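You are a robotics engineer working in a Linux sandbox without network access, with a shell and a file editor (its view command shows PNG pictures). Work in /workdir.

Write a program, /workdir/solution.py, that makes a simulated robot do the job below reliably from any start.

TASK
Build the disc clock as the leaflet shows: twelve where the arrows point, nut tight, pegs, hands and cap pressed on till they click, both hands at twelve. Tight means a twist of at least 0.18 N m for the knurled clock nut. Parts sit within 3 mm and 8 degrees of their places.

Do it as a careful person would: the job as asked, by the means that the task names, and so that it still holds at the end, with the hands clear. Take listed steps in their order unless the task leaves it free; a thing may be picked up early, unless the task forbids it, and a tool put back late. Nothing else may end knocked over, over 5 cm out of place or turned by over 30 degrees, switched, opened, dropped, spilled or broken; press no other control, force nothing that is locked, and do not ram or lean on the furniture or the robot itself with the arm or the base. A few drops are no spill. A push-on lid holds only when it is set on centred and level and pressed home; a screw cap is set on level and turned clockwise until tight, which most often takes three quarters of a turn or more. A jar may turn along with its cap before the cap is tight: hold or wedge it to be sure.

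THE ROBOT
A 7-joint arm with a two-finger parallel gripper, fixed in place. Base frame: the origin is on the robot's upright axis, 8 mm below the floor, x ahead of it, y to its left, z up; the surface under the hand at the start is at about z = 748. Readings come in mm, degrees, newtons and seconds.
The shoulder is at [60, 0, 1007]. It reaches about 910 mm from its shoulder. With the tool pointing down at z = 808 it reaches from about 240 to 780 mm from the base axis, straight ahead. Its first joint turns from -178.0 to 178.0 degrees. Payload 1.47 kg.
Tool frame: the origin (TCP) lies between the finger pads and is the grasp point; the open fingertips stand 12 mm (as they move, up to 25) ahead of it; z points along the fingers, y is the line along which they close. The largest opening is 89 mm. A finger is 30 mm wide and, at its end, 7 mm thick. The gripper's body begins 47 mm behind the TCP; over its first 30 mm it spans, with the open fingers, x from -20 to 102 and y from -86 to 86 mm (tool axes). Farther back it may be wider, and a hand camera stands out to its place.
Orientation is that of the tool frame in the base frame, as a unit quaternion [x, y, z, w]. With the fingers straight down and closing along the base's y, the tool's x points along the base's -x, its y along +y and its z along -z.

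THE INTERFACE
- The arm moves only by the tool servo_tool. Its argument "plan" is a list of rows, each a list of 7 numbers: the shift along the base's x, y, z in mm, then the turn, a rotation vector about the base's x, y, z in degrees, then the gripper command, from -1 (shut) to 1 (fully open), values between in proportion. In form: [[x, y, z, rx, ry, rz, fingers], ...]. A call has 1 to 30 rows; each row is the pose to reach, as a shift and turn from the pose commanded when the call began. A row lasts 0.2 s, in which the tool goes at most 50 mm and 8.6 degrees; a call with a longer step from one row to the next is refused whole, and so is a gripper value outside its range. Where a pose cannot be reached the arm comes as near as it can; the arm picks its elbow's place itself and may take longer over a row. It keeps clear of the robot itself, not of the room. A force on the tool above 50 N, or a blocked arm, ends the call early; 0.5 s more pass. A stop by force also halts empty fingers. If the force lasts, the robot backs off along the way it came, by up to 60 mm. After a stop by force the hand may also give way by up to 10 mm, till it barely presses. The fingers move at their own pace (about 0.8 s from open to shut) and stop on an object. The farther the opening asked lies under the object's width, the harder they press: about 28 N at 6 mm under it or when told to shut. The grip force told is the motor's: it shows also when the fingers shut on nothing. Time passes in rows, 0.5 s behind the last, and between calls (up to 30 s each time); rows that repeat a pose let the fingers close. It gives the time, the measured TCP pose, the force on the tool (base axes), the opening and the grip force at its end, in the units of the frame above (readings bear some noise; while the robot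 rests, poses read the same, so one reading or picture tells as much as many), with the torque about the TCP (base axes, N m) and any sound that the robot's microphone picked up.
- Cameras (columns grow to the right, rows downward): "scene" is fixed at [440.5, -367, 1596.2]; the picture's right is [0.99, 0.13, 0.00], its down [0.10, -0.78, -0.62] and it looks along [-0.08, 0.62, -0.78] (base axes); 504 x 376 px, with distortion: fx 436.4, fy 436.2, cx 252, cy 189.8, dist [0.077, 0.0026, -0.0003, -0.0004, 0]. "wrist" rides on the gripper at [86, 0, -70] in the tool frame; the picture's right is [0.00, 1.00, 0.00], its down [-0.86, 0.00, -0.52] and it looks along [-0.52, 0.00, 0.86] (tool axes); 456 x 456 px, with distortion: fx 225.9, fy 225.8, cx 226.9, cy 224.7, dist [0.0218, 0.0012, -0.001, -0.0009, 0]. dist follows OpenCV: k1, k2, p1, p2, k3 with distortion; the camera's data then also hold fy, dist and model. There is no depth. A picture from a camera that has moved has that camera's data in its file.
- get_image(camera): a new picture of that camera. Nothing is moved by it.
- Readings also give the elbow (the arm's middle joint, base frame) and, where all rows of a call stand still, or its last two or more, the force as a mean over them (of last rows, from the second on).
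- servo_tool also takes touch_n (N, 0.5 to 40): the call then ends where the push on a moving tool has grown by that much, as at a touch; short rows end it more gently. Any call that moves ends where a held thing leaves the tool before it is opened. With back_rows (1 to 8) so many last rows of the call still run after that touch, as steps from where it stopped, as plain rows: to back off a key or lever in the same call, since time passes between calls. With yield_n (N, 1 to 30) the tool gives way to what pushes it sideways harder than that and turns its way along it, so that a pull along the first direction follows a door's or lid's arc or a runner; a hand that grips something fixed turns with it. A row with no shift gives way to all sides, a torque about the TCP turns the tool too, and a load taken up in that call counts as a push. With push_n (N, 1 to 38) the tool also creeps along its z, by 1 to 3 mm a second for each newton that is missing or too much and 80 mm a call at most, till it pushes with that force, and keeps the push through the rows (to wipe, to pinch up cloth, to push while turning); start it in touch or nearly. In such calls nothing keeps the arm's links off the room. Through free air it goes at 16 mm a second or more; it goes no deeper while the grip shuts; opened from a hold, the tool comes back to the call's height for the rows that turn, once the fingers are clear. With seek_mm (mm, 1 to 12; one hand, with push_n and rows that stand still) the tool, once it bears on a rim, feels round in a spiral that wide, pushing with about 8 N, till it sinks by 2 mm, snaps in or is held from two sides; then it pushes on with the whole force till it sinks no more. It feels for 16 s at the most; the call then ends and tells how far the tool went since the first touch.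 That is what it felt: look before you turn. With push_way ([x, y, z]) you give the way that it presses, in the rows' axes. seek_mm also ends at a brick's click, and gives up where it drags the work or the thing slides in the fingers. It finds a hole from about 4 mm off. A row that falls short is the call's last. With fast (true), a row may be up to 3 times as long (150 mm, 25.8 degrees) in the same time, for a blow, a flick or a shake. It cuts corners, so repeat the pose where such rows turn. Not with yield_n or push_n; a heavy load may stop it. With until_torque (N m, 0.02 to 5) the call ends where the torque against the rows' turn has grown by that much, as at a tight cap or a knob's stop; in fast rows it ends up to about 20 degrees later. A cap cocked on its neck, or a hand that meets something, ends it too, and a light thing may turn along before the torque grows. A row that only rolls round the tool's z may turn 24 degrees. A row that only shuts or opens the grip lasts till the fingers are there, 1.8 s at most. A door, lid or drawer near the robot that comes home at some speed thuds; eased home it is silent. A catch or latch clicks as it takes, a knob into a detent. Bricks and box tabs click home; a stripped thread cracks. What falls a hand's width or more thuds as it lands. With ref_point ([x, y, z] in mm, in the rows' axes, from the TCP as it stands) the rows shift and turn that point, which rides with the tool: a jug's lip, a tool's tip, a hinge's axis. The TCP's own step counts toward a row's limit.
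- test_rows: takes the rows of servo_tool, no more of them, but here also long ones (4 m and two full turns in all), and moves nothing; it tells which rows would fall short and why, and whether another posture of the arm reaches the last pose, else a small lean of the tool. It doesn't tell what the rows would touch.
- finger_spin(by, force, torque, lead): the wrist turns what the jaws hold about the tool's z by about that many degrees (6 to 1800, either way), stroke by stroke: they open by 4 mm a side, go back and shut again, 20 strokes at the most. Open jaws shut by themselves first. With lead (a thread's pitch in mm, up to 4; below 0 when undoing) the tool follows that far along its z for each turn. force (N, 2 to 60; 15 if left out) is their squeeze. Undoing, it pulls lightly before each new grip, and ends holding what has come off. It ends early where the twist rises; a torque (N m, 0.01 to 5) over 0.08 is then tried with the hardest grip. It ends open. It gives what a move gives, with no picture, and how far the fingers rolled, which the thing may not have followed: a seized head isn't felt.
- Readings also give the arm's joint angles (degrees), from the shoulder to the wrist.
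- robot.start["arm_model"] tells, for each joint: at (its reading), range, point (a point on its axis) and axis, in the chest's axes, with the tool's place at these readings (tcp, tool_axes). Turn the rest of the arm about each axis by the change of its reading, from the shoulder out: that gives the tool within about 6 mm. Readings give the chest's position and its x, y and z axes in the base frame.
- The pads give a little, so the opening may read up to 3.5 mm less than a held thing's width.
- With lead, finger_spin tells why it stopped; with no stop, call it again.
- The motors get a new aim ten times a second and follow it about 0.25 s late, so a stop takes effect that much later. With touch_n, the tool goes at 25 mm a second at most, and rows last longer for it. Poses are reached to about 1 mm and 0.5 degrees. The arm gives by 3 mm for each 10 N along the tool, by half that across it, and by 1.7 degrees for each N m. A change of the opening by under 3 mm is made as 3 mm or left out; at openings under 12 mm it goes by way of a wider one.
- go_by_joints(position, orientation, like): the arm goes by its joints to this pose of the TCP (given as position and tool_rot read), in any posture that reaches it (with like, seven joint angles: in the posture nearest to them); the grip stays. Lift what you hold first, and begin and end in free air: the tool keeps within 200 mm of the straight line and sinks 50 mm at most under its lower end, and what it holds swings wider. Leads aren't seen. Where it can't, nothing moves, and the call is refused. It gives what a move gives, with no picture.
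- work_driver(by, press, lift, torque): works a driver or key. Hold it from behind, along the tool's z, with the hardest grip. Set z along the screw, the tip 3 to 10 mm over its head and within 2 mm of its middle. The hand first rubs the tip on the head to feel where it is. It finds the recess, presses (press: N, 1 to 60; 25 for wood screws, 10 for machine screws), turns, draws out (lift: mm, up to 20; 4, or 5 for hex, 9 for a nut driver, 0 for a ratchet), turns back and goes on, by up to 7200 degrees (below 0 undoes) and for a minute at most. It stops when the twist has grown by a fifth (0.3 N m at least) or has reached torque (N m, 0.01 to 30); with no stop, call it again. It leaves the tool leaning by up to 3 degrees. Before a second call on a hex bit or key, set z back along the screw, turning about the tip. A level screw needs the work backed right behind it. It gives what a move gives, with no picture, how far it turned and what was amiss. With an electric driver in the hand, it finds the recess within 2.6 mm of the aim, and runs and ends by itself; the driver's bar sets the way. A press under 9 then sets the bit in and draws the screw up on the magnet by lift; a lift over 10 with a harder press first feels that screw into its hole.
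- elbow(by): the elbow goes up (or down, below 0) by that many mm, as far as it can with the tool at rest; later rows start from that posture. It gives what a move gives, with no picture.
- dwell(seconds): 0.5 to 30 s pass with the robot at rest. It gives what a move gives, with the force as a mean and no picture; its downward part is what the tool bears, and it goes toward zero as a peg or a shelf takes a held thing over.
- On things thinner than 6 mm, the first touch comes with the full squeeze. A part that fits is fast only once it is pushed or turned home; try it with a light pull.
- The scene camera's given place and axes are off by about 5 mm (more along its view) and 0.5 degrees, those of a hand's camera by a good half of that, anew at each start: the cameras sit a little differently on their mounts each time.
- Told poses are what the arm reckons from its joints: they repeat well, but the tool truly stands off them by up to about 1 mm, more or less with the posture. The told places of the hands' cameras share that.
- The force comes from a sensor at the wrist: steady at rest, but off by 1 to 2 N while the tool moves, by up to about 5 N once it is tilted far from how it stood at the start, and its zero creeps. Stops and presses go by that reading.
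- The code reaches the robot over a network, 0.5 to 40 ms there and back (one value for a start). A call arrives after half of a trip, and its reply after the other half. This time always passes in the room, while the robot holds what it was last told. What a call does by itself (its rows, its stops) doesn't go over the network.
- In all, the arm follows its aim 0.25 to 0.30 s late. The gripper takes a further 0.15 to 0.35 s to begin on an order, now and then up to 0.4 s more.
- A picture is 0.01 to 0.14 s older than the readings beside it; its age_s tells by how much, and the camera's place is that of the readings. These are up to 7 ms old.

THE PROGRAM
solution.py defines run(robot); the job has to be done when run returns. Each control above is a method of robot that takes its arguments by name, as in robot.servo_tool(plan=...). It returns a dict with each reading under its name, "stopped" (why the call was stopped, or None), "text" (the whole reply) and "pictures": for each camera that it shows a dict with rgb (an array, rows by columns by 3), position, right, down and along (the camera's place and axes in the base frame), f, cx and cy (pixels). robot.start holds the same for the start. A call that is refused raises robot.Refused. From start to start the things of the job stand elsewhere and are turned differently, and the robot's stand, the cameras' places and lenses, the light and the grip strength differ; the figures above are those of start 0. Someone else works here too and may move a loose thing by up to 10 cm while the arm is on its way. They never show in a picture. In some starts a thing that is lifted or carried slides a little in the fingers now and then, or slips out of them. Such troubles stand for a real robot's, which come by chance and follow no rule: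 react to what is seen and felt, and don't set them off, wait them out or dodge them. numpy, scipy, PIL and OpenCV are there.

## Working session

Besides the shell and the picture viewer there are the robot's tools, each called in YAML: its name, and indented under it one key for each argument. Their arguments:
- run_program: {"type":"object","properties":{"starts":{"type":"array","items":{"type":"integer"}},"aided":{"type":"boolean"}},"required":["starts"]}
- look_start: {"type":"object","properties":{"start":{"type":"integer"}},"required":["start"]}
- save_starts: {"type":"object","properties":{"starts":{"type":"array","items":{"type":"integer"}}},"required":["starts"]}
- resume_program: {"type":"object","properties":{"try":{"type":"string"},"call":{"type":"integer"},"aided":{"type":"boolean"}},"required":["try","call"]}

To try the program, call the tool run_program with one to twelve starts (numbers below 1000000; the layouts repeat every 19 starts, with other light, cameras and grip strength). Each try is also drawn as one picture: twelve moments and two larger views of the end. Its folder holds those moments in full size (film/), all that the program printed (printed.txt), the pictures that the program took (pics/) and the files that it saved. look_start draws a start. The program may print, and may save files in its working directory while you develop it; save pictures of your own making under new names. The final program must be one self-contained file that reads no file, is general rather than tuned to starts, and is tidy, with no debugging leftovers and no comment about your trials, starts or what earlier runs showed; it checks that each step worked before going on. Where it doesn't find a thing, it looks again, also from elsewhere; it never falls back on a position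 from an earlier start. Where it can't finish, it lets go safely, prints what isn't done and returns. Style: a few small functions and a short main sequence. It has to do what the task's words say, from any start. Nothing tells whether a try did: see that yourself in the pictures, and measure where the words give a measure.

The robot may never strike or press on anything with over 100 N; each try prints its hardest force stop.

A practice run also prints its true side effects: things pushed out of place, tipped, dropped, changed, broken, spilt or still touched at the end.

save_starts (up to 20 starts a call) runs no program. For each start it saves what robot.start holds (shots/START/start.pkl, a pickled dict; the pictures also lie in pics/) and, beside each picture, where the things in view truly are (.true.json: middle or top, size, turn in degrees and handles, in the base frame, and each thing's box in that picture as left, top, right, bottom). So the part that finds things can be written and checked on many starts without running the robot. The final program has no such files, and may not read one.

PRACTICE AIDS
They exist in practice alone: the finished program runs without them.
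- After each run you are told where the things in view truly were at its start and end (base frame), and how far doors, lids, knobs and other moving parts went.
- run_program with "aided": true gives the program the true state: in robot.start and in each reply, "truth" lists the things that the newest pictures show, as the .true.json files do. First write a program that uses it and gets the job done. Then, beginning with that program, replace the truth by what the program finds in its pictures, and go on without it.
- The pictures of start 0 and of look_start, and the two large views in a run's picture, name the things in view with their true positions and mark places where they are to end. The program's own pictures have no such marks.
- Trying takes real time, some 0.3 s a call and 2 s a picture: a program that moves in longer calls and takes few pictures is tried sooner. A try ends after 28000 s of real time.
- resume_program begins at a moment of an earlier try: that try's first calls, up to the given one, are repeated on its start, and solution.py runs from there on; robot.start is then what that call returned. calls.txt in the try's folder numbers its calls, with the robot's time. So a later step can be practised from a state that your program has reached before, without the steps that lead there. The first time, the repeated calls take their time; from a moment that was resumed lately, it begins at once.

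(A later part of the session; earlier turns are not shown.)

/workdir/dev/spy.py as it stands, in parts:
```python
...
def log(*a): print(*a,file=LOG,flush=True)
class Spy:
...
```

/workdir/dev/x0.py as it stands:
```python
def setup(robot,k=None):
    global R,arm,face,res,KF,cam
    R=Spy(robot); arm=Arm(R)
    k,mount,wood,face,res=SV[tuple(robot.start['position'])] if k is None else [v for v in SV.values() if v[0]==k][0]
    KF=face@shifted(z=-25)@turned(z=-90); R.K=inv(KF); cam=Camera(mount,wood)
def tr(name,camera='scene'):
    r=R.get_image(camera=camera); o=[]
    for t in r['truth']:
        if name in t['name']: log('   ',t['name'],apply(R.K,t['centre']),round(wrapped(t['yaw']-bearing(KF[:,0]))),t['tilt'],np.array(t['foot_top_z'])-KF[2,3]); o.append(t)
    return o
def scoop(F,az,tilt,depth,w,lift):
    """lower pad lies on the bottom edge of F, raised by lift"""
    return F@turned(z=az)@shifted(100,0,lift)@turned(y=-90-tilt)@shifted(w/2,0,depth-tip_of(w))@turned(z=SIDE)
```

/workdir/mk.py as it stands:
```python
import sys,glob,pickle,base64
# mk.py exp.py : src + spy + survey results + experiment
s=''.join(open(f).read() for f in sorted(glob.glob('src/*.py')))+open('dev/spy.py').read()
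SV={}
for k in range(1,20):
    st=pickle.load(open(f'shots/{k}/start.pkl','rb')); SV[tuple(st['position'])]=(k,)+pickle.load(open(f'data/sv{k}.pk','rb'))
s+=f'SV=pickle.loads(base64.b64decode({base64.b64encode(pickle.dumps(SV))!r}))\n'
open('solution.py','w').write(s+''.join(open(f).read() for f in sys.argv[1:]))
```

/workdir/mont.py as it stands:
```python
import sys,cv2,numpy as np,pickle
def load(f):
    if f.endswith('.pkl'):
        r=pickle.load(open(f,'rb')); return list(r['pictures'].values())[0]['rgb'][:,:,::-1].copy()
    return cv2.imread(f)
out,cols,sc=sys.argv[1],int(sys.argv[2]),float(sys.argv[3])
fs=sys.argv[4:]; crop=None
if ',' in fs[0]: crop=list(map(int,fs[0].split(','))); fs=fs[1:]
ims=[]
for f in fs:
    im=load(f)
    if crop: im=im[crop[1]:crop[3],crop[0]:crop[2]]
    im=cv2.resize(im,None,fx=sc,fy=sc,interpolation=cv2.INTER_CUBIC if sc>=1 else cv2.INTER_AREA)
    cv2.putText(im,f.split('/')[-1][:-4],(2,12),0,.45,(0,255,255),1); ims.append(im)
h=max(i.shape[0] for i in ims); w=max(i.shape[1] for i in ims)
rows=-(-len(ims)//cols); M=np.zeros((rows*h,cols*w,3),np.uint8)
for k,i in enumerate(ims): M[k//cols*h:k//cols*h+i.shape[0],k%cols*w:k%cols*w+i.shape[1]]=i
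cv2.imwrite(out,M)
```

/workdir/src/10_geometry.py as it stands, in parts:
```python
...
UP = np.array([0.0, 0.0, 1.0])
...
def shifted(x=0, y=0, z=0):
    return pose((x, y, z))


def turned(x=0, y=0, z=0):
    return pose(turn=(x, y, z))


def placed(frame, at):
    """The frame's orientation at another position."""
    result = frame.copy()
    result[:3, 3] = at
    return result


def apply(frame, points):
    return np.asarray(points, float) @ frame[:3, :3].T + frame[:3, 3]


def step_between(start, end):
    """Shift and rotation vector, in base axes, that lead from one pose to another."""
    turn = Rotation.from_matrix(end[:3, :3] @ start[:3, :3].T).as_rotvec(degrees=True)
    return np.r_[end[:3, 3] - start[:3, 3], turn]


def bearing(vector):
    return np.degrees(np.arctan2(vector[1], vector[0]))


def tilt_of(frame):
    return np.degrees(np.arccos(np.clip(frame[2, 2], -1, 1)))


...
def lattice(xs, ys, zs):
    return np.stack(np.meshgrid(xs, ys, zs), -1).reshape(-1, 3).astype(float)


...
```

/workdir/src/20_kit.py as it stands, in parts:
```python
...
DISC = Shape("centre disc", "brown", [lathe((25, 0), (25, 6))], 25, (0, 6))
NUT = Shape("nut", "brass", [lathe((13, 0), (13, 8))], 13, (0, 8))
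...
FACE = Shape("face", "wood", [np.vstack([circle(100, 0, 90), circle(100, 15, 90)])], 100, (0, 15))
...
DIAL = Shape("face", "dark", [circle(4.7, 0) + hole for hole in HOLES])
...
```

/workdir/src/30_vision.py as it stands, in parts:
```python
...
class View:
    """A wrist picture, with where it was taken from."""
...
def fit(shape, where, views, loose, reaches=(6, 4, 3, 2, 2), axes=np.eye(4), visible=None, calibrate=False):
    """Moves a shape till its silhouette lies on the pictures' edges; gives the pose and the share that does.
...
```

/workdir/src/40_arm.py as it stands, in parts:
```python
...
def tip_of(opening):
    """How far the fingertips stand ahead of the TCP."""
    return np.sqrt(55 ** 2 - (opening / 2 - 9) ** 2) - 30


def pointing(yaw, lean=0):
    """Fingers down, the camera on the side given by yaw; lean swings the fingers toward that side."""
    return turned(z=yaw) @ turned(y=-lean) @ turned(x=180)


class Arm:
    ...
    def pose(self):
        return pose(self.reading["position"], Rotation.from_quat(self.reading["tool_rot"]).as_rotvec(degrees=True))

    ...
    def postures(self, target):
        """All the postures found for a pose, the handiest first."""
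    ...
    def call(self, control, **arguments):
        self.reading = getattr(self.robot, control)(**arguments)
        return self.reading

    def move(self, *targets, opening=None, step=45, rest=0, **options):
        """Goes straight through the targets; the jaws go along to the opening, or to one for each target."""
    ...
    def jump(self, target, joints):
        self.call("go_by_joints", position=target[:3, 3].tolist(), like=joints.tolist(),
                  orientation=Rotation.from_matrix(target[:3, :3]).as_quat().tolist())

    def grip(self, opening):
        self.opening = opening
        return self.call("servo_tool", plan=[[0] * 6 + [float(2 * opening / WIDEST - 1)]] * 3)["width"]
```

run_program:
  starts: [1]
  aided: true

```text
start 1: the program ran to its end; ended at 22 s after 21 calls; force stops 0; side effects: clock face is still touched; picture: runs/008_start1/film.png
truly, at the start (base frame, mm): clock face middle [439.0, 311.0, 776.0], turned -83.0 degrees; brown centre disc middle [606.0, -108.0, 760.0], turned -91.0 degrees; small brown peg middle [328.0, -135.0, 750.0], turned -142.0 degrees; small brown peg middle [309.0, -191.0, 750.0], turned -82.0 degrees; small brown peg middle [375.0, -225.0, 758.0], turned -83.0 degrees; small brown peg middle [371.0, -378.0, 750.0], turned -21.0 degrees; small brown peg middle [413.0, -120.0, 758.0], turned -83.0 degrees; small brown peg middle [419.0, -170.0, 758.0], turned -83.0 degrees; small brown peg middle [425.0, -219.0, 758.0], turned -83.0 degrees; small brown peg middle [424.0, -345.0, 750.0], turned 20.0 degrees; large red peg middle [463.0, -114.0, 758.0], turned -83.0 degrees; large red peg middle [469.0, -164.0, 758.0], turned -83.0 degrees; large red peg middle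 [474.0, -214.0, 758.0], turned -83.0 degrees; large red peg middle [516.0, -350.0, 752.0], turned -115.0 degrees; knurled clock nut middle [545.0, -129.0, 759.0], turned -85.0 degrees; short blue hour hand middle [578.0, -203.0, 761.0], turned -83.0 degrees
truly, at the end (base frame, mm): clock face middle [477.0, 49.0, 823.0], turned -83.0 degrees; brown centre disc middle [606.0, -108.0, 760.0], turned -91.0 degrees; small brown peg middle [328.0, -135.0, 750.0], turned -142.0 degrees; small brown peg middle [309.0, -191.0, 750.0], turned -82.0 degrees; small brown peg middle [375.0, -225.0, 758.0], turned -83.0 degrees; small brown peg middle [371.0, -378.0, 750.0], turned -21.0 degrees; small brown peg middle [413.0, -120.0, 758.0], turned -83.0 degrees; small brown peg middle [419.0, -170.0, 758.0], turned -83.0 degrees; small brown peg middle [425.0, -219.0, 758.0], turned -83.0 degrees; small brown peg middle [424.0, -345.0, 750.0], turned 20.0 degrees; large red peg middle [463.0, -114.0, 758.0], turned -83.0 degrees; large red peg middle [469.0, -164.0, 758.0], turned -83.0 degrees; large red peg middle [474.0, -214.0, 758.0], turned -83.0 degrees; large red peg middle [516.0, -350.0, 752.0], turned -115.0 degrees; knurled clock nut middle [545.0, -129.0, 759.0], turned -85.0 degrees; short blue hour hand middle [578.0, -203.0, 761.0], turned -83.0 degrees
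```

```bash
cd /workdir && cat runs/008_start1/log.txt; ls runs/008_start1; python mont.py v/a.png 4 0.9 runs/008_start1/im_*.pkl
```

```text
90 [array([  74.,   42.,    0.,  102.,  -53.,   82., -122.]), array([  74.,   42.,    0.,  102.,  -53.,   82., -122.]), array([  74.,   42.,    0.,  102.,  -53.,   82., -122.])]
90 [array([  63.,   27.,    0.,  142.,  -74.,   93., -101.]), array([  63.,   27.,    0.,  142.,  -74.,   93., -101.]), array([  63.,   27.,    0.,  142.,  -74.,   93., -101.])]
-90 [array([ 74.,  42.,   0., 102., -53.,  82.,  58.]), array([ 74.,  42.,   0., 102., -53.,  82.,  58.]), array([ 74.,  42.,   0., 102., -53.,  82.,  58.])]
-90 [array([ 63.,  27.,   0., 142., -74.,  93.,  79.]), array([ 63.,  27.,   0., 142., -74.,  93.,  79.]), array([ 63.,  27.,   0., 142., -74.,  93.,  79.])]
#1 servo {'plan': 3} t2 [375.1 -97.1 317.7] F [0. 0. 0.] w 32.4 q [-34 -30  16 128   8  81 159] 
#2 go_by {'like': [77.7, 29.4, 0.0, 98.4, -49.2, 94.2, 47.3]} t5 [-102.   -84.9  178.7] F [-0.5  1.2 -0.1] w 32.4 q [ 77  30   1  98 -50  95  48] 
#3 servo {'plan': 6} t7 [-109.2  -92.3   40.6] F [-0.4  1.  -0.2] w 32.4 q [ 77  45   1  96 -50  86  58] 
#4 image
    clock face [-0.9  0.2 32.3] 1 0 [24.3 39.3]
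#5 servo {'plan': 8} t9 [-75.5 -63.7  41.5] F [-0.8  1.1  0. ] w 32.4 q [ 74  42   0 102 -52  82  58] 
#6 image
    clock face [-0.9  0.2 32.3] 1 0 [24.3 39.3]
#7 servo {'plan': 10} t12 [-72.9 -61.1  63.1] F [-0.4  1.6 -1.2] w 19.2 q [ 80  51  -4  94 -57  96  59] 
#8 image
    clock face [ 9.   7.1 42.3] 0 13 [11.3 74.3]
#9 image
    clock face [ 9.   7.1 42.3] 0 13 [11.3 74.3]
#10 servo {'plan': 3} t14 [-72.8 -61.1  63.1] F [-0.4  1.3 -0.1] w 15.1 q [ 80  51  -4  94 -57  96  59] 
#11 image
    clock face [ 9.   7.1 43.3] 1 10 [12.3 75.3]
#12 image
    clock face [ 9.   7.1 43.3] 1 10 [12.3 75.3]
#13 servo {'plan': 6} t16 [-74.4 -62.1 101.9] F [-0.3  1.2 -2.9] w 15.1 q [ 84  53  -7  92 -59 105  57] 
#14 image
    clock face [  8.    7.2 100.3] 1 1 [ 91.3 109.3]
#15 image
    clock face [  8.    7.2 101.3] 1 1 [ 91.3 110.3]
[0.2, 0.11, -0.14]
#16 servo {'plan': 16} t19 [180.7 -62.  101.9] F [-0.3  1.7 -2.6] w 15.1 q [ 75  28 -12 142 -72  88  78] 
#17 image
    clock face [263.6   7.5  99.3] 1 1 [ 88.3 110.3]
#18 image
    clock face [263.6   7.5  99.3] 1 1 [ 88.3 110.3]
[254.9   0.5  38.7]
#19 servo {'plan': 15, 'touch_n': 3} t22 [180.6 -61.2  80.8] F [-0.7  1.6 -1.3] w 15.1 q [ 76  33 -13 140 -71  86  81] stopped in row 9: the force on the tool changed by as much as was asked; the commanded pose now lies on the row's line, as far along as the tool got
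#20 image
    clock face [263.7   8.5  79.3] 1 1 [70.3 88.3]
#21 image
    clock face [263.7   8.5  79.3] 1 1 [70.3 88.3]
calls.txt
film
film.png
im_0004.pkl
im_0006.pkl
im_0008.pkl
im_0009.pkl
im_0011.pkl
im_0012.pkl
im_0014.pkl
im_0015.pkl
im_0017.pkl
im_0018.pkl
im_0020.pkl
im_0021.pkl
log.txt
pics
printed.txt
solution.py
```

View /workdir/v/a.png

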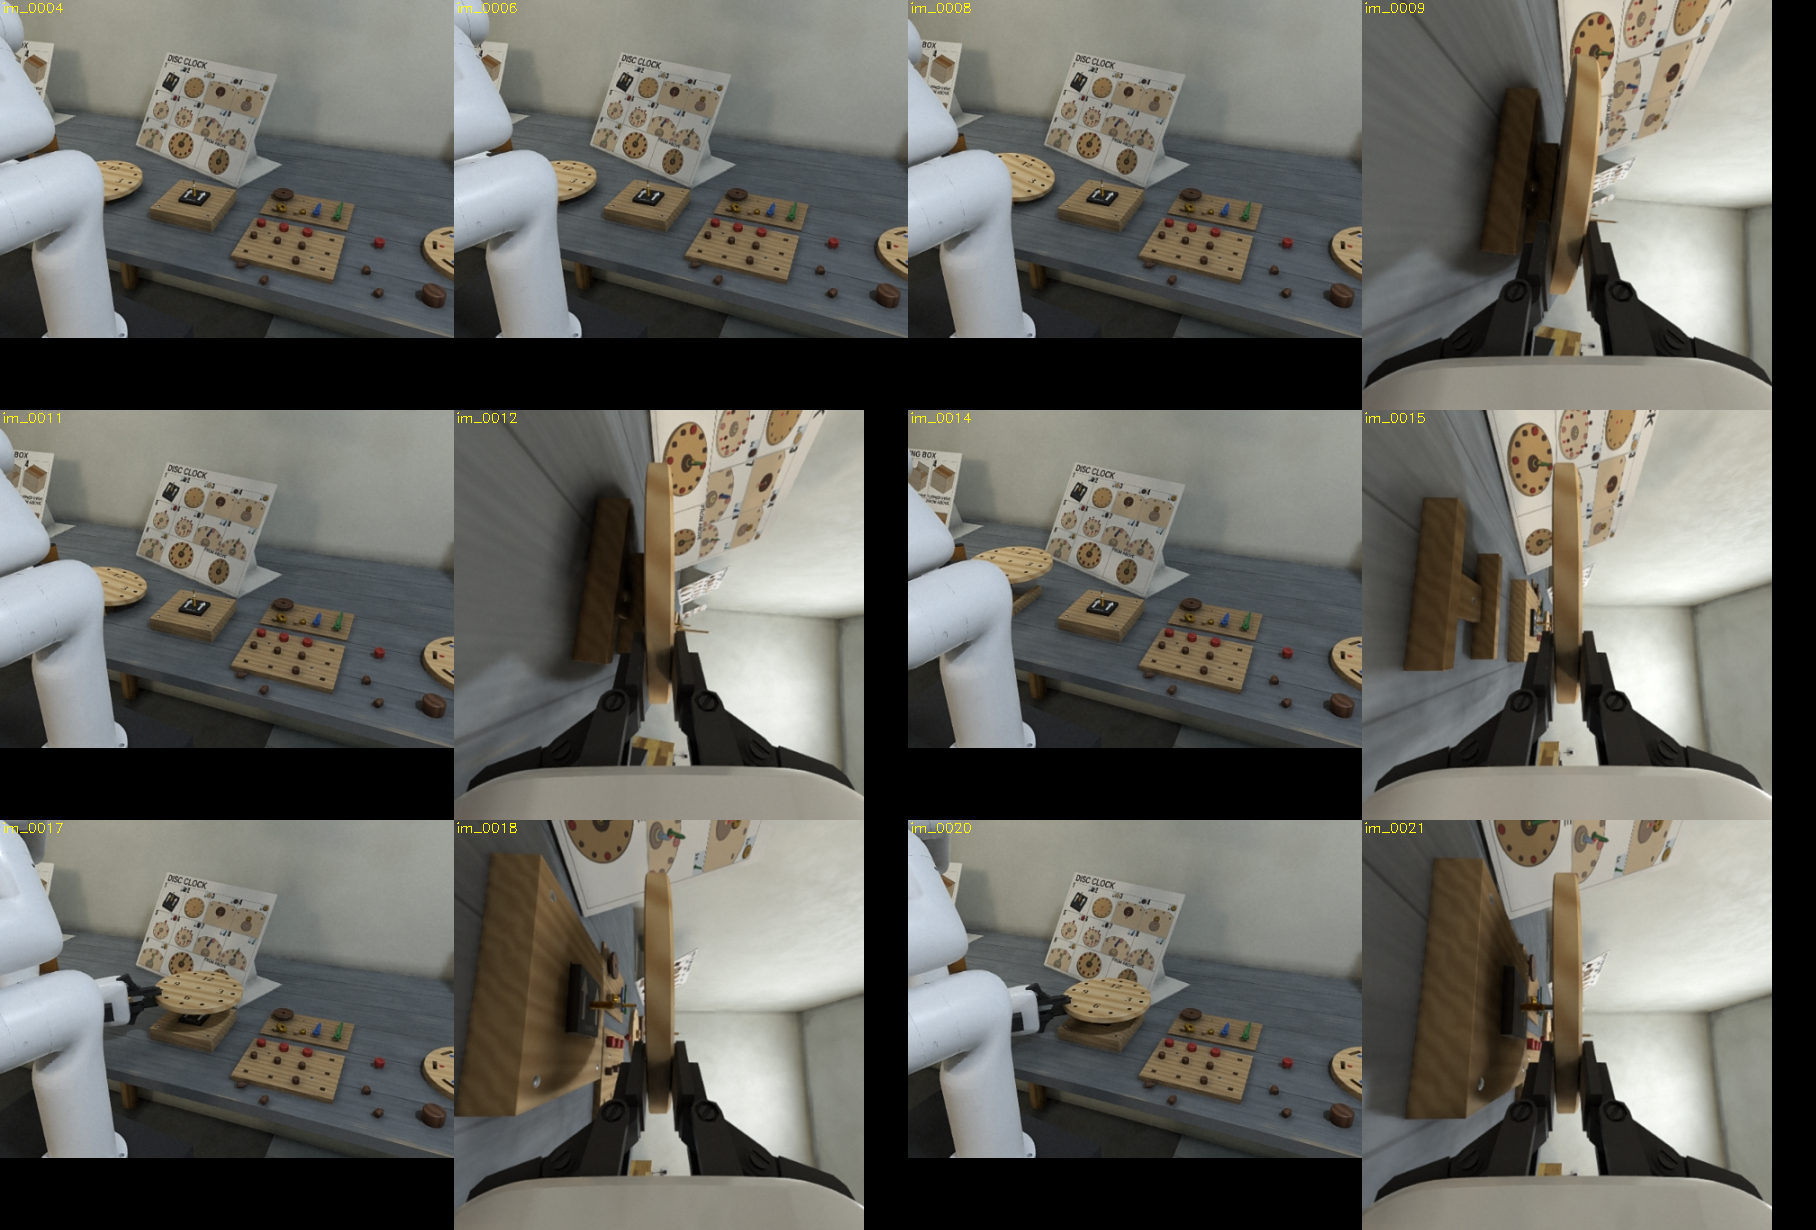

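```bash
cd /workdir && cat >> dev/x0.py <<'EOF'
def look():
    p=R.get_image(camera='wrist')['pictures']['wrist']; T=arm.pose; w=arm.reading['width']; tip=tip_of(w)
    return View(cam,p,[apply(T,np.vstack([lattice([-16,16],[s*w/2,s*(w/2+7)],tip),lattice([-16,16],[s*w/2,s*(w/2+45)],-45)])) for s in (-1,1)]+[apply(T,lattice([-20,24],[-60,60],[-47,-70]))])
EOF
cat > dev/x1.py <<'EOF'
def run(robot):
    global SIDE
    setup(robot); az=130; SIDE=-90
    seat=res['jig']@shifted(z=30)
    pre=shifted(z=120)@scoop(face,az,28,-20,30,0)
    arm.grip(34); arm.jump(pre,arm.postures(pre)[0])
    A=scoop(face,az,31,23,34,-1.5); out=(face@turned(z=az))[:3,0]
    arm.move(pose(out*45)@A,rest=2); tr('face')
    arm.move(A,step=8,rest=2); tr('face')
    arm.move(scoop(face,az,30,23,34,4),pose(-out*3)@scoop(face,az,10,23,20,29),opening=[34,20],step=4,rest=2); tr('face')
    arm.grip(0); tr('face')
    arm.move(scoop(face,az,0,23,15,70),step=10,rest=2); tr('face')
    held=inv(scoop(face,az,0,23,15,0))@face
    T,m=fit(FACE,arm.pose@held,[look()],[8,8,1,1,1,0],(12,8,5,3,2)); log('fit',apply(R.K@T,[0,0,7.5]),tilt_of(T),m); held=inv(arm.pose)@T
    arm.move(shifted(z=62)@seat@inv(held),step=20,rest=3); tr('face')
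    T,m=fit(FACE,arm.pose@held,[look()],[8,8,1,1,1,0],(12,8,5,3,2)); log('fit',apply(R.K@T,[0,0,7.5]),tilt_of(T),m); held=inv(arm.pose)@T
    log(apply(R.K,seat[:3,3]))
    arm.move(shifted(z=50)@seat@inv(held),step=20,rest=3); tr('face')
    arm.move(shifted(z=22)@seat@inv(held),step=2,rest=2,touch_n=3); tr('face'); tr('face','wrist')
    T=arm.pose@held; h=(inv(seat)@T)[2,3]; d=100-norm((inv(held)@shifted(z=25))[:2,3]); log(h,d)
    if h>35: return
    arm.move(scoop(seat,az,3,d,20,h),opening=20,rest=3); tr('face'); tr('face','wrist')
    for k in range(1,5):
        arm.move(scoop(seat,az,3+k*6,d,20+3*k,h-(h+1)*k/4),opening=20+3*k,step=2,rest=1); tr('face')
    tr('face','wrist')
    arm.move(arm.pose@shifted(z=-5),pose(out*50+[0,0,5])@arm.pose,step=5); tr('face')
    arm.move(shifted(z=60)@arm.pose);tr('face','wrist')
EOF
python mk.py dev/x0.py dev/x1.py
```

```text
(no output)
```

run_program:
  starts: [1,3]
  aided: true

```text
start 1: the program ran to its end; ended at 36 s after 37 calls; force stops 1, the hardest at 54 N; side effects: clock face is still touched; picture: runs/009_start1/film.png
truly, at the start (base frame, mm): clock face middle [439.0, 311.0, 776.0], turned -83.0 degrees; brown centre disc middle [606.0, -108.0, 760.0], turned -91.0 degrees; small brown peg middle [328.0, -135.0, 750.0], turned -142.0 degrees; small brown peg middle [309.0, -191.0, 750.0], turned -82.0 degrees; small brown peg middle [375.0, -225.0, 758.0], turned -83.0 degrees; small brown peg middle [371.0, -378.0, 750.0], turned -21.0 degrees; small brown peg middle [413.0, -120.0, 758.0], turned -83.0 degrees; small brown peg middle [419.0, -170.0, 758.0], turned -83.0 degrees; small brown peg middle [425.0, -219.0, 758.0], turned -83.0 degrees; small brown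 peg middle [424.0, -345.0, 750.0], turned 20.0 degrees; large red peg middle [463.0, -114.0, 758.0], turned -83.0 degrees; large red peg middle [469.0, -164.0, 758.0], turned -83.0 degrees; large red peg middle [474.0, -214.0, 758.0], turned -83.0 degrees; large red peg middle [516.0, -350.0, 752.0], turned -115.0 degrees; knurled clock nut middle [545.0, -129.0, 759.0], turned -85.0 degrees; short blue hour hand middle [578.0, -203.0, 761.0], turned -83.0 degrees
truly, at the end (base frame, mm): clock face middle [470.0, 55.0, 812.0], turned -85.0 degrees; brown centre disc middle [606.0, -108.0, 760.0], turned -91.0 degrees; small brown peg middle [328.0, -135.0, 750.0], turned -142.0 degrees; small brown peg middle [309.0, -191.0, 750.0], turned -82.0 degrees; small brown peg middle [375.0, -225.0, 758.0], turned -83.0 degrees; small brown peg middle [371.0, -378.0, 750.0], turned -21.0 degrees; small brown peg middle [413.0, -120.0, 758.0], turned -83.0 degrees; small brown peg middle [419.0, -170.0, 758.0], turned -83.0 degrees; small brown peg middle [425.0, -219.0, 758.0], turned -83.0 degrees; small brown peg middle [424.0, -345.0, 750.0], turned 20.0 degrees; large red peg middle [463.0, -114.0, 758.0], turned -83.0 degrees; large red peg middle [469.0, -164.0, 758.0], turned -83.0 degrees; large red peg middle [474.0, -214.0, 758.0], turned -83.0 degrees; large red peg middle [516.0, -350.0, 752.0], turned -115.0 degrees; knurled clock nut middle [545.0, -129.0, 759.0], turned -85.0 degrees; short blue hour hand middle [578.0, -203.0, 761.0], turned -83.0 degrees

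start 3: the program ran to its end; ended at 36 s after 37 calls; force stops 0; side effects: none; picture: runs/009_start3/film.png
truly, at the start (base frame, mm): clock face middle [295.0, 503.0, 765.0], turned -39.0 degrees; brown centre disc middle [705.0, 317.0, 749.0], turned -39.0 degrees; small brown peg middle [409.0, 254.0, 739.0], turned -95.0 degrees; small brown peg middle [471.0, 139.0, 739.0], turned -162.0 degrees; small brown peg middle [621.0, 73.0, 747.0], turned -39.0 degrees; small brown peg middle [703.0, 17.0, 739.0], turned 28.0 degrees; small brown peg middle [440.0, 218.0, 739.0], turned -124.0 degrees; small brown peg middle [614.0, 143.0, 747.0], turned -39.0 degrees; small brown peg middle [653.0, 111.0, 747.0], turned -39.0 degrees; small brown peg middle [691.0, 79.0, 747.0], turned -39.0 degrees; large red peg middle [634.0, 243.0, 742.0], turned -42.0 degrees; large red peg middle [646.0, 182.0, 747.0], turned -39.0 degrees; large red peg middle [684.0, 150.0, 747.0], turned -39.0 degrees; large red peg middle [723.0, 118.0, 747.0], turned -39.0 degrees; knurled clock nut middle [665.0, 268.0, 750.0], turned -39.0 degrees; short blue hour hand middle [759.0, 237.0, 750.0], turned -45.0 degrees
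truly, at the end (base frame, mm): clock face middle [490.0, 341.0, 770.0], turned -40.0 degrees; brown centre disc middle [705.0, 317.0, 749.0], turned -39.0 degrees; small brown peg middle [409.0, 254.0, 739.0], turned -95.0 degrees; small brown peg middle [471.0, 139.0, 739.0], turned -162.0 degrees; small brown peg middle [621.0, 73.0, 747.0], turned -39.0 degrees; small brown peg middle [703.0, 17.0, 739.0], turned 28.0 degrees; small brown peg middle [440.0, 218.0, 739.0], turned -124.0 degrees; small brown peg middle [614.0, 143.0, 747.0], turned -39.0 degrees; small brown peg middle [653.0, 111.0, 747.0], turned -39.0 degrees; small brown peg middle [691.0, 79.0, 747.0], turned -39.0 degrees; large red peg middle [634.0, 243.0, 742.0], turned -42.0 degrees; large red peg middle [646.0, 182.0, 747.0], turned -39.0 degrees; large red peg middle [684.0, 150.0, 747.0], turned -39.0 degrees; large red peg middle [723.0, 118.0, 747.0], turned -39.0 degrees; knurled clock nut middle [665.0, 268.0, 750.0], turned -39.0 degrees; short blue hour hand middle [759.0, 237.0, 750.0], turned -45.0 degrees
```

```bash
cd /workdir && for d in $(ls -d runs/* | tail -2); do echo $d; grep -v image $d/log.txt; done
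```

```text
runs/009_start1
#1 servo {'plan': 3} t2 [375.1 -97.1 317.7] F [ 0.1 -0.  -0.1] w 34.4 q [-34 -30  16 128   8  81 159] 
#2 go_by {'like': [77.7, 29.4, 0.0, 98.4, -49.2, 94.2, 47.3]} t5 [-102.2  -85.6  179.3] F [-0.7  1.1 -0.3] w 34.4 q [ 77  30   1  98 -49  95  47] 
#3 servo {'plan': 6} t6 [-104.3  -87.8   38.7] F [-0.3  0.9  0. ] w 34.4 q [ 75  43   1  99 -50  82  58] 
    clock face [-0.9  0.2 32.3] 1 0 [24.3 39.3]
#5 servo {'plan': 8} t9 [-71.2 -60.3  39. ] F [-0.6  0.9 -0.1] w 34.4 q [ 72  40   0 104 -52  78  57] 
    clock face [-0.9  0.2 32.3] 1 0 [24.3 39.3]
#7 servo {'plan': 10} t11 [-74.8 -61.6  64.4] F [-0.5  1.4 -1.7] w 19.9 q [ 81  51  -4  94 -56  96  59] 
    clock face [ 4.4  2.6 43.3] 0 14 [11.3 76.3]
#9 servo {'plan': 3} t13 [-74.7 -61.7  64.1] F [-0.4  1.1 -0.5] w 15.1 q [ 81  51  -4  94 -56  96  59] 
    clock face [ 4.5  3.6 45.3] 0 10 [12.3 77.3]
#11 servo {'plan': 6} t15 [-78.5 -65.5 101.9] F [-0.1  1.5 -2.8] w 15.1 q [ 84  54  -7  91 -59 106  57] 
    clock face [  2.2   0.8 100.3] 0 1 [ 91.3 109.3]
fit [  2.3  -0.  101.5] 0.14327951459456334 0.6557073034429562
#14 servo {'plan': 16} t19 [175.2 -66.1 100.6] F [-0.3  1.5 -2.8] w 15.1 q [ 76  29 -12 142 -71  88  79] 
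    clock face [254.9   1.4  99.3] 1 0 [ 90.3 108.3]
fit [256.5  -0.2 100.1] 0.3100904056303501 0.647911726883612
[254.9   0.5  30.7]
#17 servo {'plan': 4} t20 [173.6 -65.   88.5] F [-0.4  1.6 -2.6] w 15.1 q [ 76  32 -12 140 -70  88  80] 
    clock face [253.9   1.5  88.3] 1 0 [80.3 96.3]
#19 servo {'plan': 17, 'touch_n': 3} t24 [172.9 -64.8  59.9] F [-0.1  1.5 -2.4] w 15.1 q [ 76  38 -12 138 -70  85  82] 
    clock face [252.9   1.6  59.3] 1 0 [51.3 67.3]
    clock face [252.9   1.6  59.3] 1 0 [51.3 67.3]
21.842814560013494 20.33301541179027
#22 servo {'plan': 4} t26 [175.3 -66.7  62.7] F [ 0.2  2.2 -1.4] w 19.9 q [ 75  34 -12 140 -70  83  81] 
    clock face [254.8   0.4  48.3] 1 7 [24.3 72.3]
    clock face [254.8   0.4  48.3] 1 7 [24.3 72.3]
#25 servo {'plan': 4} t27 [175.7 -65.   58.7] F [-0.3  1.  -1.5] w 23.2 q [ 73  29 -12 142 -72  78  79] 
    clock face [254.8   0.4  45.3] 1 5 [26.3 64.3]
#27 servo {'plan': 4} t28 [177.1 -64.1  55.7] F [-1.4  3.4  2.7] w 26.4 q [ 71  24 -12 144 -73  73  77] 
    clock face [254.8   0.4  44.3] 1 4 [26.3 62.3]
#29 servo {'plan': 4} t30 [179.  -63.2  53.8] F [-0.5 -0.1 13.9] w 28.1 q [ 69  20 -13 146 -74  69  74] 
    clock face [255.9   1.3  44.3] 1 4 [26.3 61.3]
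#31 servo {'plan': 6} t32 [182.4 -60.6  53.2] F [ 3.3 -1.6 36.2] w 36.4 q [ 66  16 -14 148 -75  63  71] 
    clock face [255.9   1.3  44.3] 1 4 [26.3 62.3]
    clock face [255.9   1.3  44.3] 1 4 [26.3 62.3]
#34 servo {'plan': 12} t35 [176.  -66.7  56.9] F [-0.2  1.6  4.5] w 31.2 q [ 67  17 -12 147 -72  66  72] stops so far: 1, the hardest at 54 N | stopped in row 9: the force on the tool passed its limit at 54 N (the readings are from after the stop); the commanded pose is now the measured one
    clock face [254.8   0.4  44.3] 1 4 [26.3 61.3]
#36 servo {'plan': 2} t36 [176.4 -66.6 115.7] F [-0.4  1.  -1.6] w 31.6 q [ 67   4 -12 150 -70  72  63] stops so far: 1, the hardest at 54 N
    clock face [257.    2.2  68.3] -1 19 [ 16.3 120.3]
runs/009_start3
#1 servo {'plan': 3} t2 [  25.6 -163.4  354.7] F [ 0.1 -0.  -0.1] w 33.9 q [  67  -17    0  114    0   82 -113] 
#2 go_by {'like': [101.3, 21.6, 0.0, 113.1, -62.6, 77.7, 44.4]} t6 [-101.7  -85.5  179.7] F [-0.7 -0.1 -0.4] w 33.9 q [ 99  22   3 113 -63  78  45] 
#3 servo {'plan': 6} t7 [-105.   -88.5   38.3] F [-0.5 -0.4 -0.2] w 33.9 q [ 99  38   1 111 -66  69  57] 
    clock face [-0.1 -0.4 33. ] 0 0 [25. 40.]
#5 servo {'plan': 8} t10 [-70.6 -59.   38.8] F [-0.5 -0.5 -0.6] w 33.9 q [ 95  37  -1 112 -70  65  56] 
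    clock face [-0.1 -0.4 33. ] 0 0 [25. 40.]
#7 servo {'plan': 10} t12 [-74.4 -62.9  63.5] F [-1.  -1.  -1.7] w 19.8 q [105  46  -4 107 -74  84  62] 
    clock face [ 5.8  1.9 44. ] -1 14 [13. 75.]
#9 servo {'plan': 3} t14 [-74.5 -62.9  64.2] F [-0.6 -0.2 -0.4] w 15.4 q [105  46  -4 107 -74  84  62] 
    clock face [ 6.   3.3 46. ] 0 10 [13. 78.]
#11 servo {'plan': 6} t16 [-78.3 -65.3 102.9] F [-0.2 -0.3 -3.2] w 15.4 q [106  47  -3 105 -77  95  62] 
    clock face [  3.7   1.4 102. ] 0 0 [ 94. 110.]
fit [  3.5   1.6 102.8] 0.4998661086828778 0.6557397217898513
#14 servo {'plan': 16} t20 [173.  -66.5 100.1] F [-1. -0. -3.] w 15.4 q [  92   33  -15  138 -100   80   82] 
    clock face [254.4   0.3 100. ] 0 0 [ 91. 108.]
fit [255.5   0.5 100.4] 0.09688090709445714 0.6892855731461529
[255.1   0.2  30.8]
#17 servo {'plan': 4} t21 [172.8 -66.6  87.9] F [-0.4 -0.2 -3.1] w 15.4 q [  92   35  -16  137 -100   80   83] 
    clock face [254.4   0.3  87. ] 0 0 [79. 96.]
#19 servo {'plan': 16, 'touch_n': 3} t25 [172.2 -66.8  60.2] F [-1.1 -0.  -2.9] w 15.4 q [ 91  41 -14 134 -99  80  86] 
    clock face [254.4   0.3  60. ] 0 0 [51. 68.]
    clock face [254.4   0.3  60. ] 0 0 [51. 68.]
22.148055143751435 18.7060201011369
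#22 servo {'plan': 4} t26 [174.1 -67.8  63.2] F [-0.8 -0.6 -2. ] w 19.8 q [  90   37  -14  136 -100   77   83] 
    clock face [255.6  -1.2  49. ] 0 7 [25. 74.]
    clock face [255.6  -1.2  49. ] 0 7 [25. 74.]
#25 servo {'plan': 3} t28 [175.  -66.4  60.2] F [-0.1  0.3 -1.6] w 23.0 q [  88   33  -14  137 -102   71   81] 
    clock face [255.6  -1.2  46. ] -1 5 [27. 66.]
#27 servo {'plan': 4} t29 [176.3 -65.1  56.7] F [-2.3  1.6  2. ] w 25.9 q [  85   29  -15  138 -103   64   78] 
    clock face [256.4  -0.6  45. ] -1 4 [27. 63.]
#29 servo {'plan': 4} t31 [178.1 -64.   54.4] F [-2.2 -0.9  9.5] w 28.2 q [  83   26  -15  138 -103   58   75] 
    clock face [256.4  -0.6  45. ] 0 4 [27. 63.]
#31 servo {'plan': 5} t33 [180.3 -62.5  54.4] F [-2.2 -7.1 27. ] w 32.3 q [  81   24  -15  138 -103   53   72] 
    clock face [257.2   0.   45. ] 0 4 [27. 62.]
    clock face [257.2   0.   45. ] 0 4 [27. 62.]
#34 servo {'plan': 12} t35 [160.3 -80.5  46.1] F [-0.4 -0.2 -0.5] w 32.3 q [  82   23  -13  140 -100   53   71] stopped in row 7: the held thing left the tool; the commanded pose is now the measured one
    clock face [253.4  -1.7  38. ] -1 0 [31. 46.]
#36 servo {'plan': 2} t36 [160.3 -81.3 105.6] F [-0.4 -0.2  0. ] w 32.0 q [ 81  11 -13 144 -96  54  61] 
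    clock face [253.4  -1.7  38. ] -1 0 [31. 46.]
```

```bash
cd /workdir
sed -i "s/=(k,)+pickle.load(open(f'data\/sv{k}.pk','rb'))/=(k,)+pickle.load(open(f'data\/sv{k}.pk','rb'))+(st['arm_model'],)/" mk.py
python - <<'EOF'
s=open('dev/x0.py').read()
s=s.replace("    R=Spy(robot); arm=Arm(R)\n    k,mount,wood,face,res=","    R=Spy(robot)\n    k,mount,wood,face,res,model=").replace("    KF=face@","    R.start=dict(R.start,arm_model=model); arm=Arm(R); arm.opening=R.start['width']\n    KF=face@")
s+='''
def viewpose(t,dist,yaw,lean=0,off=25):
    T=pointing(yaw,lean); d=np.array([-np.sin(np.radians(off)),0,np.cos(np.radians(off))])
    return placed(T,t-apply(T,[86,0,-70]+d*dist))
def az_of(p): return bearing(p-arm.shoulder)
NAMES={'red peg':'red peg','brown peg':'brown peg','centre disc':'centre disc','nut':'nut','cap':'cap','hour hand':'hour','minute hand':'minute'}
def locate(shape,guess,loose=[6,6,3,3,3,10],d=150,lean=0):
    V=[]; c=apply(guess,shape.middle)
    for dy in (-60,50):
        arm.move(viewpose(c,d,az_of(c)+dy,lean),rest=2); V.append(look())
    T,m=fit(shape,guess,V,loose,(12,8,5,3,2)); log('located',shape.name,(R.K@T)[:3,3],round(tilt_of(T)),bearing((R.K@T)[:,0]).round(1),round(m,2)); return T
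def inhand(shape,held):
    T,m=fit(shape,arm.pose@held,[look()],[2,.5,.5,1,2,2],(8,5,3,2),axes=arm.pose); h=inv(arm.pose)@T; log('inhand',step_between(held,h),m); return h
'''
open('dev/x0.py','w').write(s)
EOF
cat > dev/x2.py <<'EOF'
def run(robot):
    setup(robot,3)
    seat=res['jig']@shifted(z=30); c=apply(seat,[0,0,15])
    arm.move(shifted(z=60)@arm.pose,opening=89)
    T=viewpose(c,210,az_of(c)); arm.jump(T,arm.postures(T)[0])
    F=locate(DIAL,seat,[3,3,3,2,2,3],210); tr('face')
    top=placed(seat,[*seat[:2,3],F[2,3]+15])
    for shape,xy,h in ((DISC,(435,118),0),(NUT,(435,55),6)):
        P=locate(shape,KF@shifted(*xy,14)); tr(NAMES[shape.name])
        w=2*shape.radius; G=placed(pointing(az_of(P[:3,3])),P[:3,3]+UP*(tip_of(w)+0.5))
        arm.move(shifted(z=40)@G,opening=w+14,rest=1); arm.move(G,rest=2,step=15); arm.grip(0)
        arm.move(shifted(z=90)@G,rest=2); held=inhand(shape,inv(G)@P)
        S=placed(pointing(az_of(c)),c); S=placed(S,c+apply(top,[0,0,h])-(S@held)[:3,3])
        arm.move(shifted(z=50)@S,rest=3); tr(NAMES[shape.name],'wrist')
        arm.move(shifted(z=20)@S,step=5,touch_n=3,rest=2); tr(NAMES[shape.name],'wrist')
        arm.move(shifted(z=-3)@S,step=2,touch_n=3); tr(NAMES[shape.name],'wrist')
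        if shape is NUT: return
        arm.grip(w+12); arm.move(shifted(z=60)@S); tr(NAMES[shape.name],'wrist'); tr('face')
EOF
python mk.py dev/x0.py dev/x2.py
```

```text
(no output)
```

resume_program:
  try: "009_start3"
  call: 36
  aided: true

```text
start 3: the program ran to its end; ended at 91 s after 43 calls; force stops 0; side effects: clock nut is still touched; picture: runs/010_start3/film.png
truly, at the start (base frame, mm): clock face middle [295.0, 503.0, 765.0], turned -39.0 degrees; brown centre disc middle [705.0, 317.0, 749.0], turned -39.0 degrees; small brown peg middle [409.0, 254.0, 739.0], turned -95.0 degrees; small brown peg middle [471.0, 139.0, 739.0], turned -162.0 degrees; small brown peg middle [621.0, 73.0, 747.0], turned -39.0 degrees; small brown peg middle [703.0, 17.0, 739.0], turned 28.0 degrees; small brown peg middle [440.0, 218.0, 739.0], turned -124.0 degrees; small brown peg middle [614.0, 143.0, 747.0], turned -39.0 degrees; small brown peg middle [653.0, 111.0, 747.0], turned -39.0 degrees; small brown peg middle [691.0, 79.0, 747.0], turned -39.0 degrees; large red peg middle [634.0, 243.0, 742.0], turned -42.0 degrees; large red peg middle [646.0, 182.0, 747.0], turned -39.0 degrees; large red peg middle [684.0, 150.0, 747.0], turned -39.0 degrees; large red peg middle [723.0, 118.0, 747.0], turned -39.0 degrees; knurled clock nut middle [665.0, 268.0, 750.0], turned -39.0 degrees; short blue hour hand middle [759.0, 237.0, 750.0], turned -45.0 degrees
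truly, at the end (base frame, mm): clock face middle [491.0, 341.0, 770.0], turned -40.0 degrees; brown centre disc middle [491.0, 341.0, 781.0], turned -34.0 degrees; small brown peg middle [409.0, 254.0, 739.0], turned -95.0 degrees; small brown peg middle [471.0, 139.0, 739.0], turned -162.0 degrees; small brown peg middle [621.0, 73.0, 747.0], turned -39.0 degrees; small brown peg middle [703.0, 17.0, 739.0], turned 28.0 degrees; small brown peg middle [440.0, 218.0, 739.0], turned -124.0 degrees; small brown peg middle [614.0, 143.0, 747.0], turned -39.0 degrees; small brown peg middle [653.0, 111.0, 747.0], turned -39.0 degrees; small brown peg middle [691.0, 79.0, 747.0], turned -39.0 degrees; large red peg middle [634.0, 243.0, 742.0], turned -42.0 degrees; large red peg middle [646.0, 182.0, 747.0], turned -39.0 degrees; large red peg middle [684.0, 150.0, 747.0], turned -39.0 degrees; large red peg middle [723.0, 118.0, 747.0], turned -39.0 degrees; knurled clock nut middle [493.0, 343.0, 803.0], turned -25.0 degrees; short blue hour hand middle [759.0, 237.0, 750.0], turned -45.0 degrees
```

```bash
cd /workdir && for d in $(ls -d runs/* | tail -1); do echo $d; grep -v image $d/log.txt; cat $d/printed.txt | tail; done
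```

```text
runs/010_start3
#1 servo {'plan': 2} t37 [160.3 -80.6 165.9] F [-0.4 -0.2 -0.6] w 88.3 q [ 80   0 -12 145 -91  55  50] 
#2 go_by {'like': [38.3, 19.6, 0.0, 103.1, 0.0, 57.2, -0.0]} t40 [255.7   3.5 165.9] F [-0.  -0.  -0.3] w 88.3 q [ 38  20   0 103   0  57   0] 
#3 servo {'plan': 10} t42 [257.7   0.1 152. ] F [-0.2 -0.2 -0.3] w 88.3 q [ 45  20  -7 105   3  55  58] 
#5 servo {'plan': 16} t46 [253.6   3.2 150.3] F [-0.4 -0.2  0.1] w 88.3 q [ 30  21   9 104  -4  55 -46] 
located face [254.1  -1.3  30.4] 0 89.7 0.9
    clock face [253.4  -1.7  38. ] -1 0 [31. 46.]
#8 servo {'plan': 18} t51 [412.2 115.7  82.8] F [ 0.1 -0.2 -0.1] w 88.3 q [ 33  62 -12  47  11  71  58] 
#10 servo {'plan': 16} t54 [444.3  97.3  83.1] F [ 0.1 -0.3 -0.4] w 88.3 q [ 22  61   6  49  -6  70 -49] 
located centre disc [435.6 116.5  14.7] 4 -2.9 0.76
    brown centre disc [434.8 116.2  17. ] 0 0 [14. 20.]
#13 servo {'plan': 8} t57 [436.3 116.9  77.9] F [-0.4 -0.  -0.4] w 63.7 q [26 70 -1 32  1 78  0] 
#14 servo {'plan': 5} t58 [435.9 116.4  37.6] F [-0.4 -0.  -0.2] w 63.7 q [26 72 -1 37  1 72  0] 
#15 servo {'plan': 3} t61 [436.  116.3  37.3] F [-0.  -0.3  0. ] w 49.6 q [26 71 -1 38  1 71  0] 
#16 servo {'plan': 5} t62 [434.1 115.  127.8] F [-0.3 -0.3  0.1] w 49.6 q [26 69 -1 27  1 84  0] 
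inhand [-0.5 -0.2  0.4 -1.  -1.3 -0. ] 0.5436269189531562
#18 servo {'plan': 8} t65 [256.2   1.7 118.6] F [-0.5 -0.  -0.6] w 49.6 q [ 35  23   3 106  -1  51   1] 
    brown centre disc [255.9   1.6  99. ] 11 0 [ 95. 102.]
#20 servo {'plan': 8, 'touch_n': 3} t66 [255.9   1.8 101.4] F [-0.3 -0.3 -0.3] w 49.6 q [ 35  25   3 107  -2  48   1] stopped in row 5: the force on the tool changed by as much as was asked; the commanded pose now lies on the row's line, as far along as the tool got
    brown centre disc [255.9   1.6  82. ] 11 3 [77. 86.]
#22 servo {'plan': 18, 'touch_n': 3} t69 [255.4   1.2  88.7] F [-0.2 -0.3 -0.2] w 49.6 q [ 35  26   3 108  -2  46   1] stopped in row 9: the force on the tool changed by as much as was asked; the commanded pose now lies on the row's line, as far along as the tool got
    brown centre disc [255.1   1.   69. ] 11 3 [64. 74.]
#24 servo {'plan': 3} t70 [255.4   1.3  88.8] F [ 0.  -0.2  0. ] w 61.4 q [ 35  26   3 108  -2  46   1] 
#25 servo {'plan': 1} t71 [255.8  -0.5 128.4] F [ 0.3 -0.2 -0.5] w 61.4 q [ 35  22   4 107  -2  51   1] 
    brown centre disc [254.2  -1.1  49. ] 5 0 [46. 52.]
    clock face [254.2  -1.1  38. ] -1 0 [31. 46.]
#28 servo {'plan': 12} t74 [412.6  54.3  84.3] F [ 0.3 -0.3 -0.3] w 61.4 q [ 33  46 -11  76   9  59  57] 
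#30 servo {'plan': 16} t78 [443.4  34.7  83.4] F [-0.4 -0.3  0.1] w 61.4 q [ 16  45  10  78  -9  58 -47] 
located nut [435.1  53.8  13.4] 2 0.5 0.66
    knurled clock nut [435.  53.  18.] 0 0 [14. 22.]
#33 servo {'plan': 8} t80 [435.5  53.8  79.7] F [-0.4 -0.1 -0.3] w 40.0 q [23 48  1 73 -1 59  0] 
#34 servo {'plan': 5} t82 [434.9  53.2  38. ] F [-0.2  0.2  0.4] w 40.0 q [23 51  1 74 -1 55  1] 
#35 servo {'plan': 3} t84 [434.9  53.2  38.1] F [ 0.1 -0.1  0.5] w 25.9 q [23 51  1 74 -1 55  1] 
#36 servo {'plan': 5} t85 [435.   54.3 129.3] F [ 0.1 -0.3 -0.2] w 25.9 q [23 45  2 70 -1 66  0] 
inhand [-1.4  0.3  0.3  0.2  2.5 -0.3] 0.7966729420082803
#38 servo {'plan': 8} t87 [255.8   1.4 126.9] F [-0.2 -0.   0. ] w 25.9 q [ 32  23   7 106  -4  52   2] 
    knurled clock nut [255.9   1.6 107. ] 14 0 [103. 111.]
#40 servo {'plan': 8, 'touch_n': 3} t90 [255.1   1.2  96.7] F [-0.6 -0.1  0.1] w 25.9 q [ 34  25   5 107  -3  48   2] 
    knurled clock nut [255.1   1.   77. ] 14 0 [73. 81.]
#42 servo {'plan': 12, 'touch_n': 3} t91 [254.9   1.7  90.8] F [-0.2 -0.2 -0.1] w 25.9 q [ 34  26   5 108  -3  47   2] stopped in row 6: the force on the tool changed by as much as was asked; the commanded pose now lies on the row's line, as far along as the tool got
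    knurled clock nut [254.5   1.7  71. ] 14 0 [67. 75.]
```

```bash
cd /workdir && ls runs/010_start3/*.pkl | tr '\n' ' '; python mont.py v/a.png 4 2.2 128,110,328,310 runs/010_start3/im_00{19,21,23,26,37,39,41,43}.pkl
```

```text
runs/010_start3/im_0004.pkl runs/010_start3/im_0006.pkl runs/010_start3/im_0007.pkl runs/010_start3/im_0009.pkl runs/010_start3/im_0011.pkl runs/010_start3/im_0012.pkl runs/010_start3/im_0017.pkl runs/010_start3/im_0019.pkl runs/010_start3/im_0021.pkl runs/010_start3/im_0023.pkl runs/010_start3/im_0026.pkl runs/010_start3/im_0027.pkl runs/010_start3/im_0029.pkl runs/010_start3/im_0031.pkl runs/010_start3/im_0032.pkl runs/010_start3/im_0037.pkl runs/010_start3/im_0039.pkl runs/010_start3/im_0041.pkl runs/010_start3/im_0043.pkl 
```

View /workdir/v/a.png

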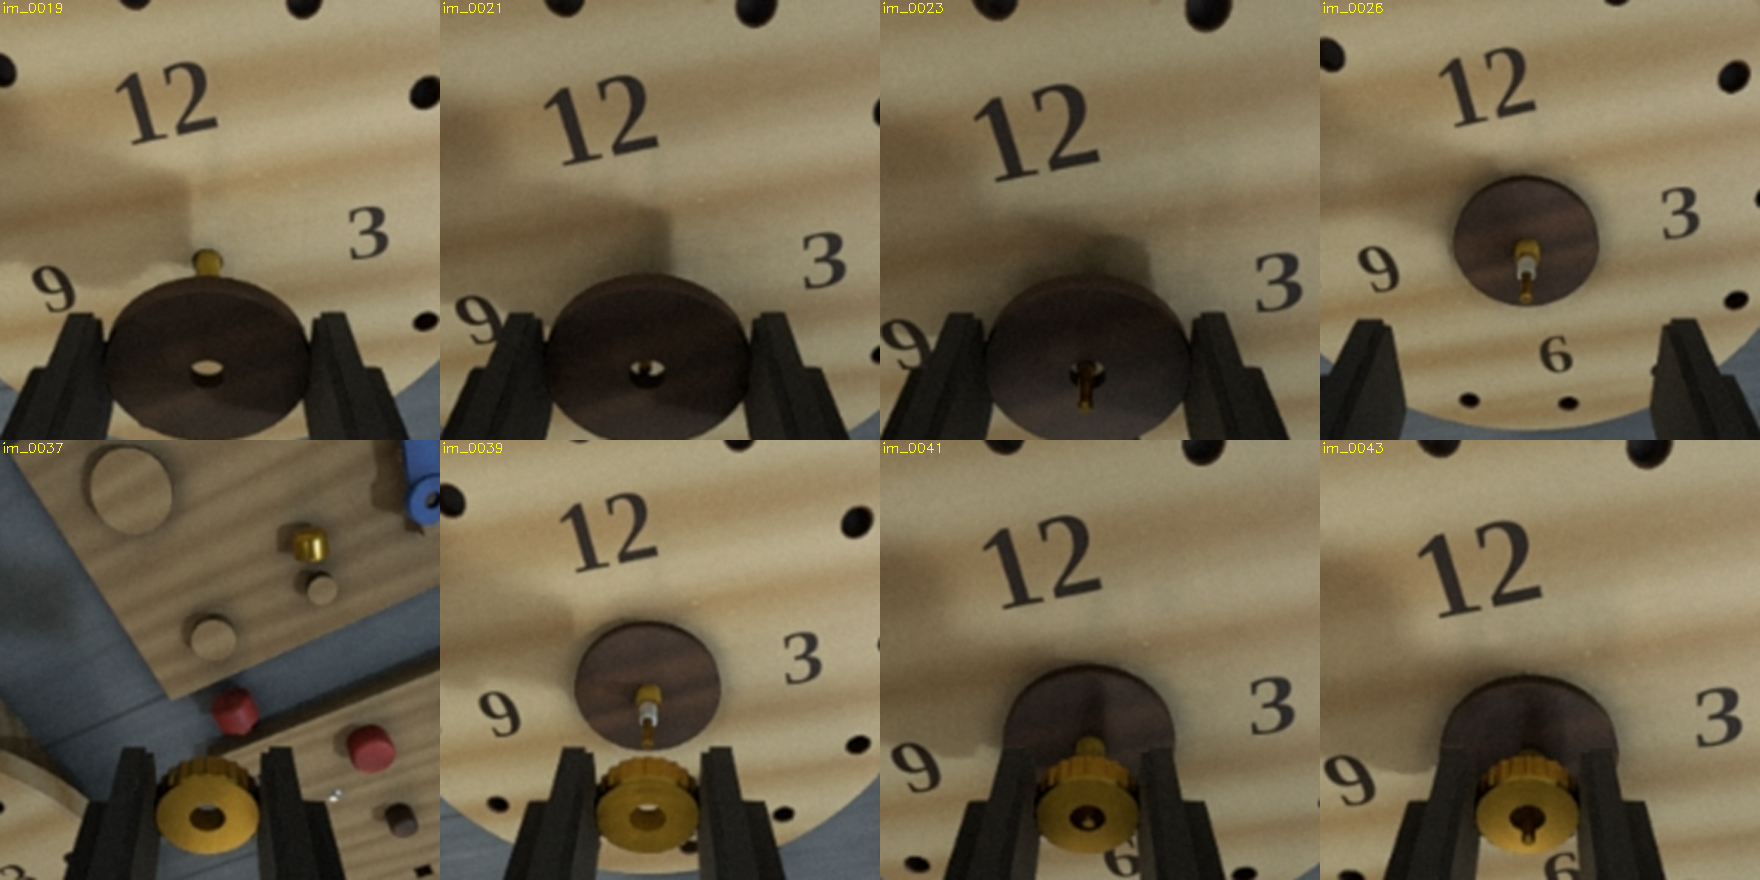

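```bash
cd /workdir && cat >> dev/x0.py <<'EOF'
def settle(T,n=3):
    for k in range(n):
        e=step_between(arm.pose,T); log('   err',np.round(e*100))
        if norm(e[:3])<.2: break
        arm.move(T,rest=2)
EOF
cat > dev/x2.py <<'EOF'
def run(robot):
    setup(robot,3); arm.opening=0
    c=apply(KF,[254.1,-1.3,0]); S=placed(arm.pose,c+UP*23.8)
    arm.move(shifted(z=74)@S,rest=2); settle(shifted(z=74)@S,5); tr('nut','wrist')
    arm.move(shifted(z=50)@S,step=2,touch_n=3); tr('nut','wrist')
    arm.move(arm.pose,rest=3,push_n=8,seek_mm=3); tr('nut','wrist')
    arm.call('finger_spin',by=720,force=15,torque=0.25,lead=1); tr('nut','wrist')
    arm.call('finger_spin',by=1800,force=15,torque=0.25,lead=1); tr('nut','wrist')
EOF
python mk.py dev/x0.py dev/x2.py
```

```text
(no output)
```

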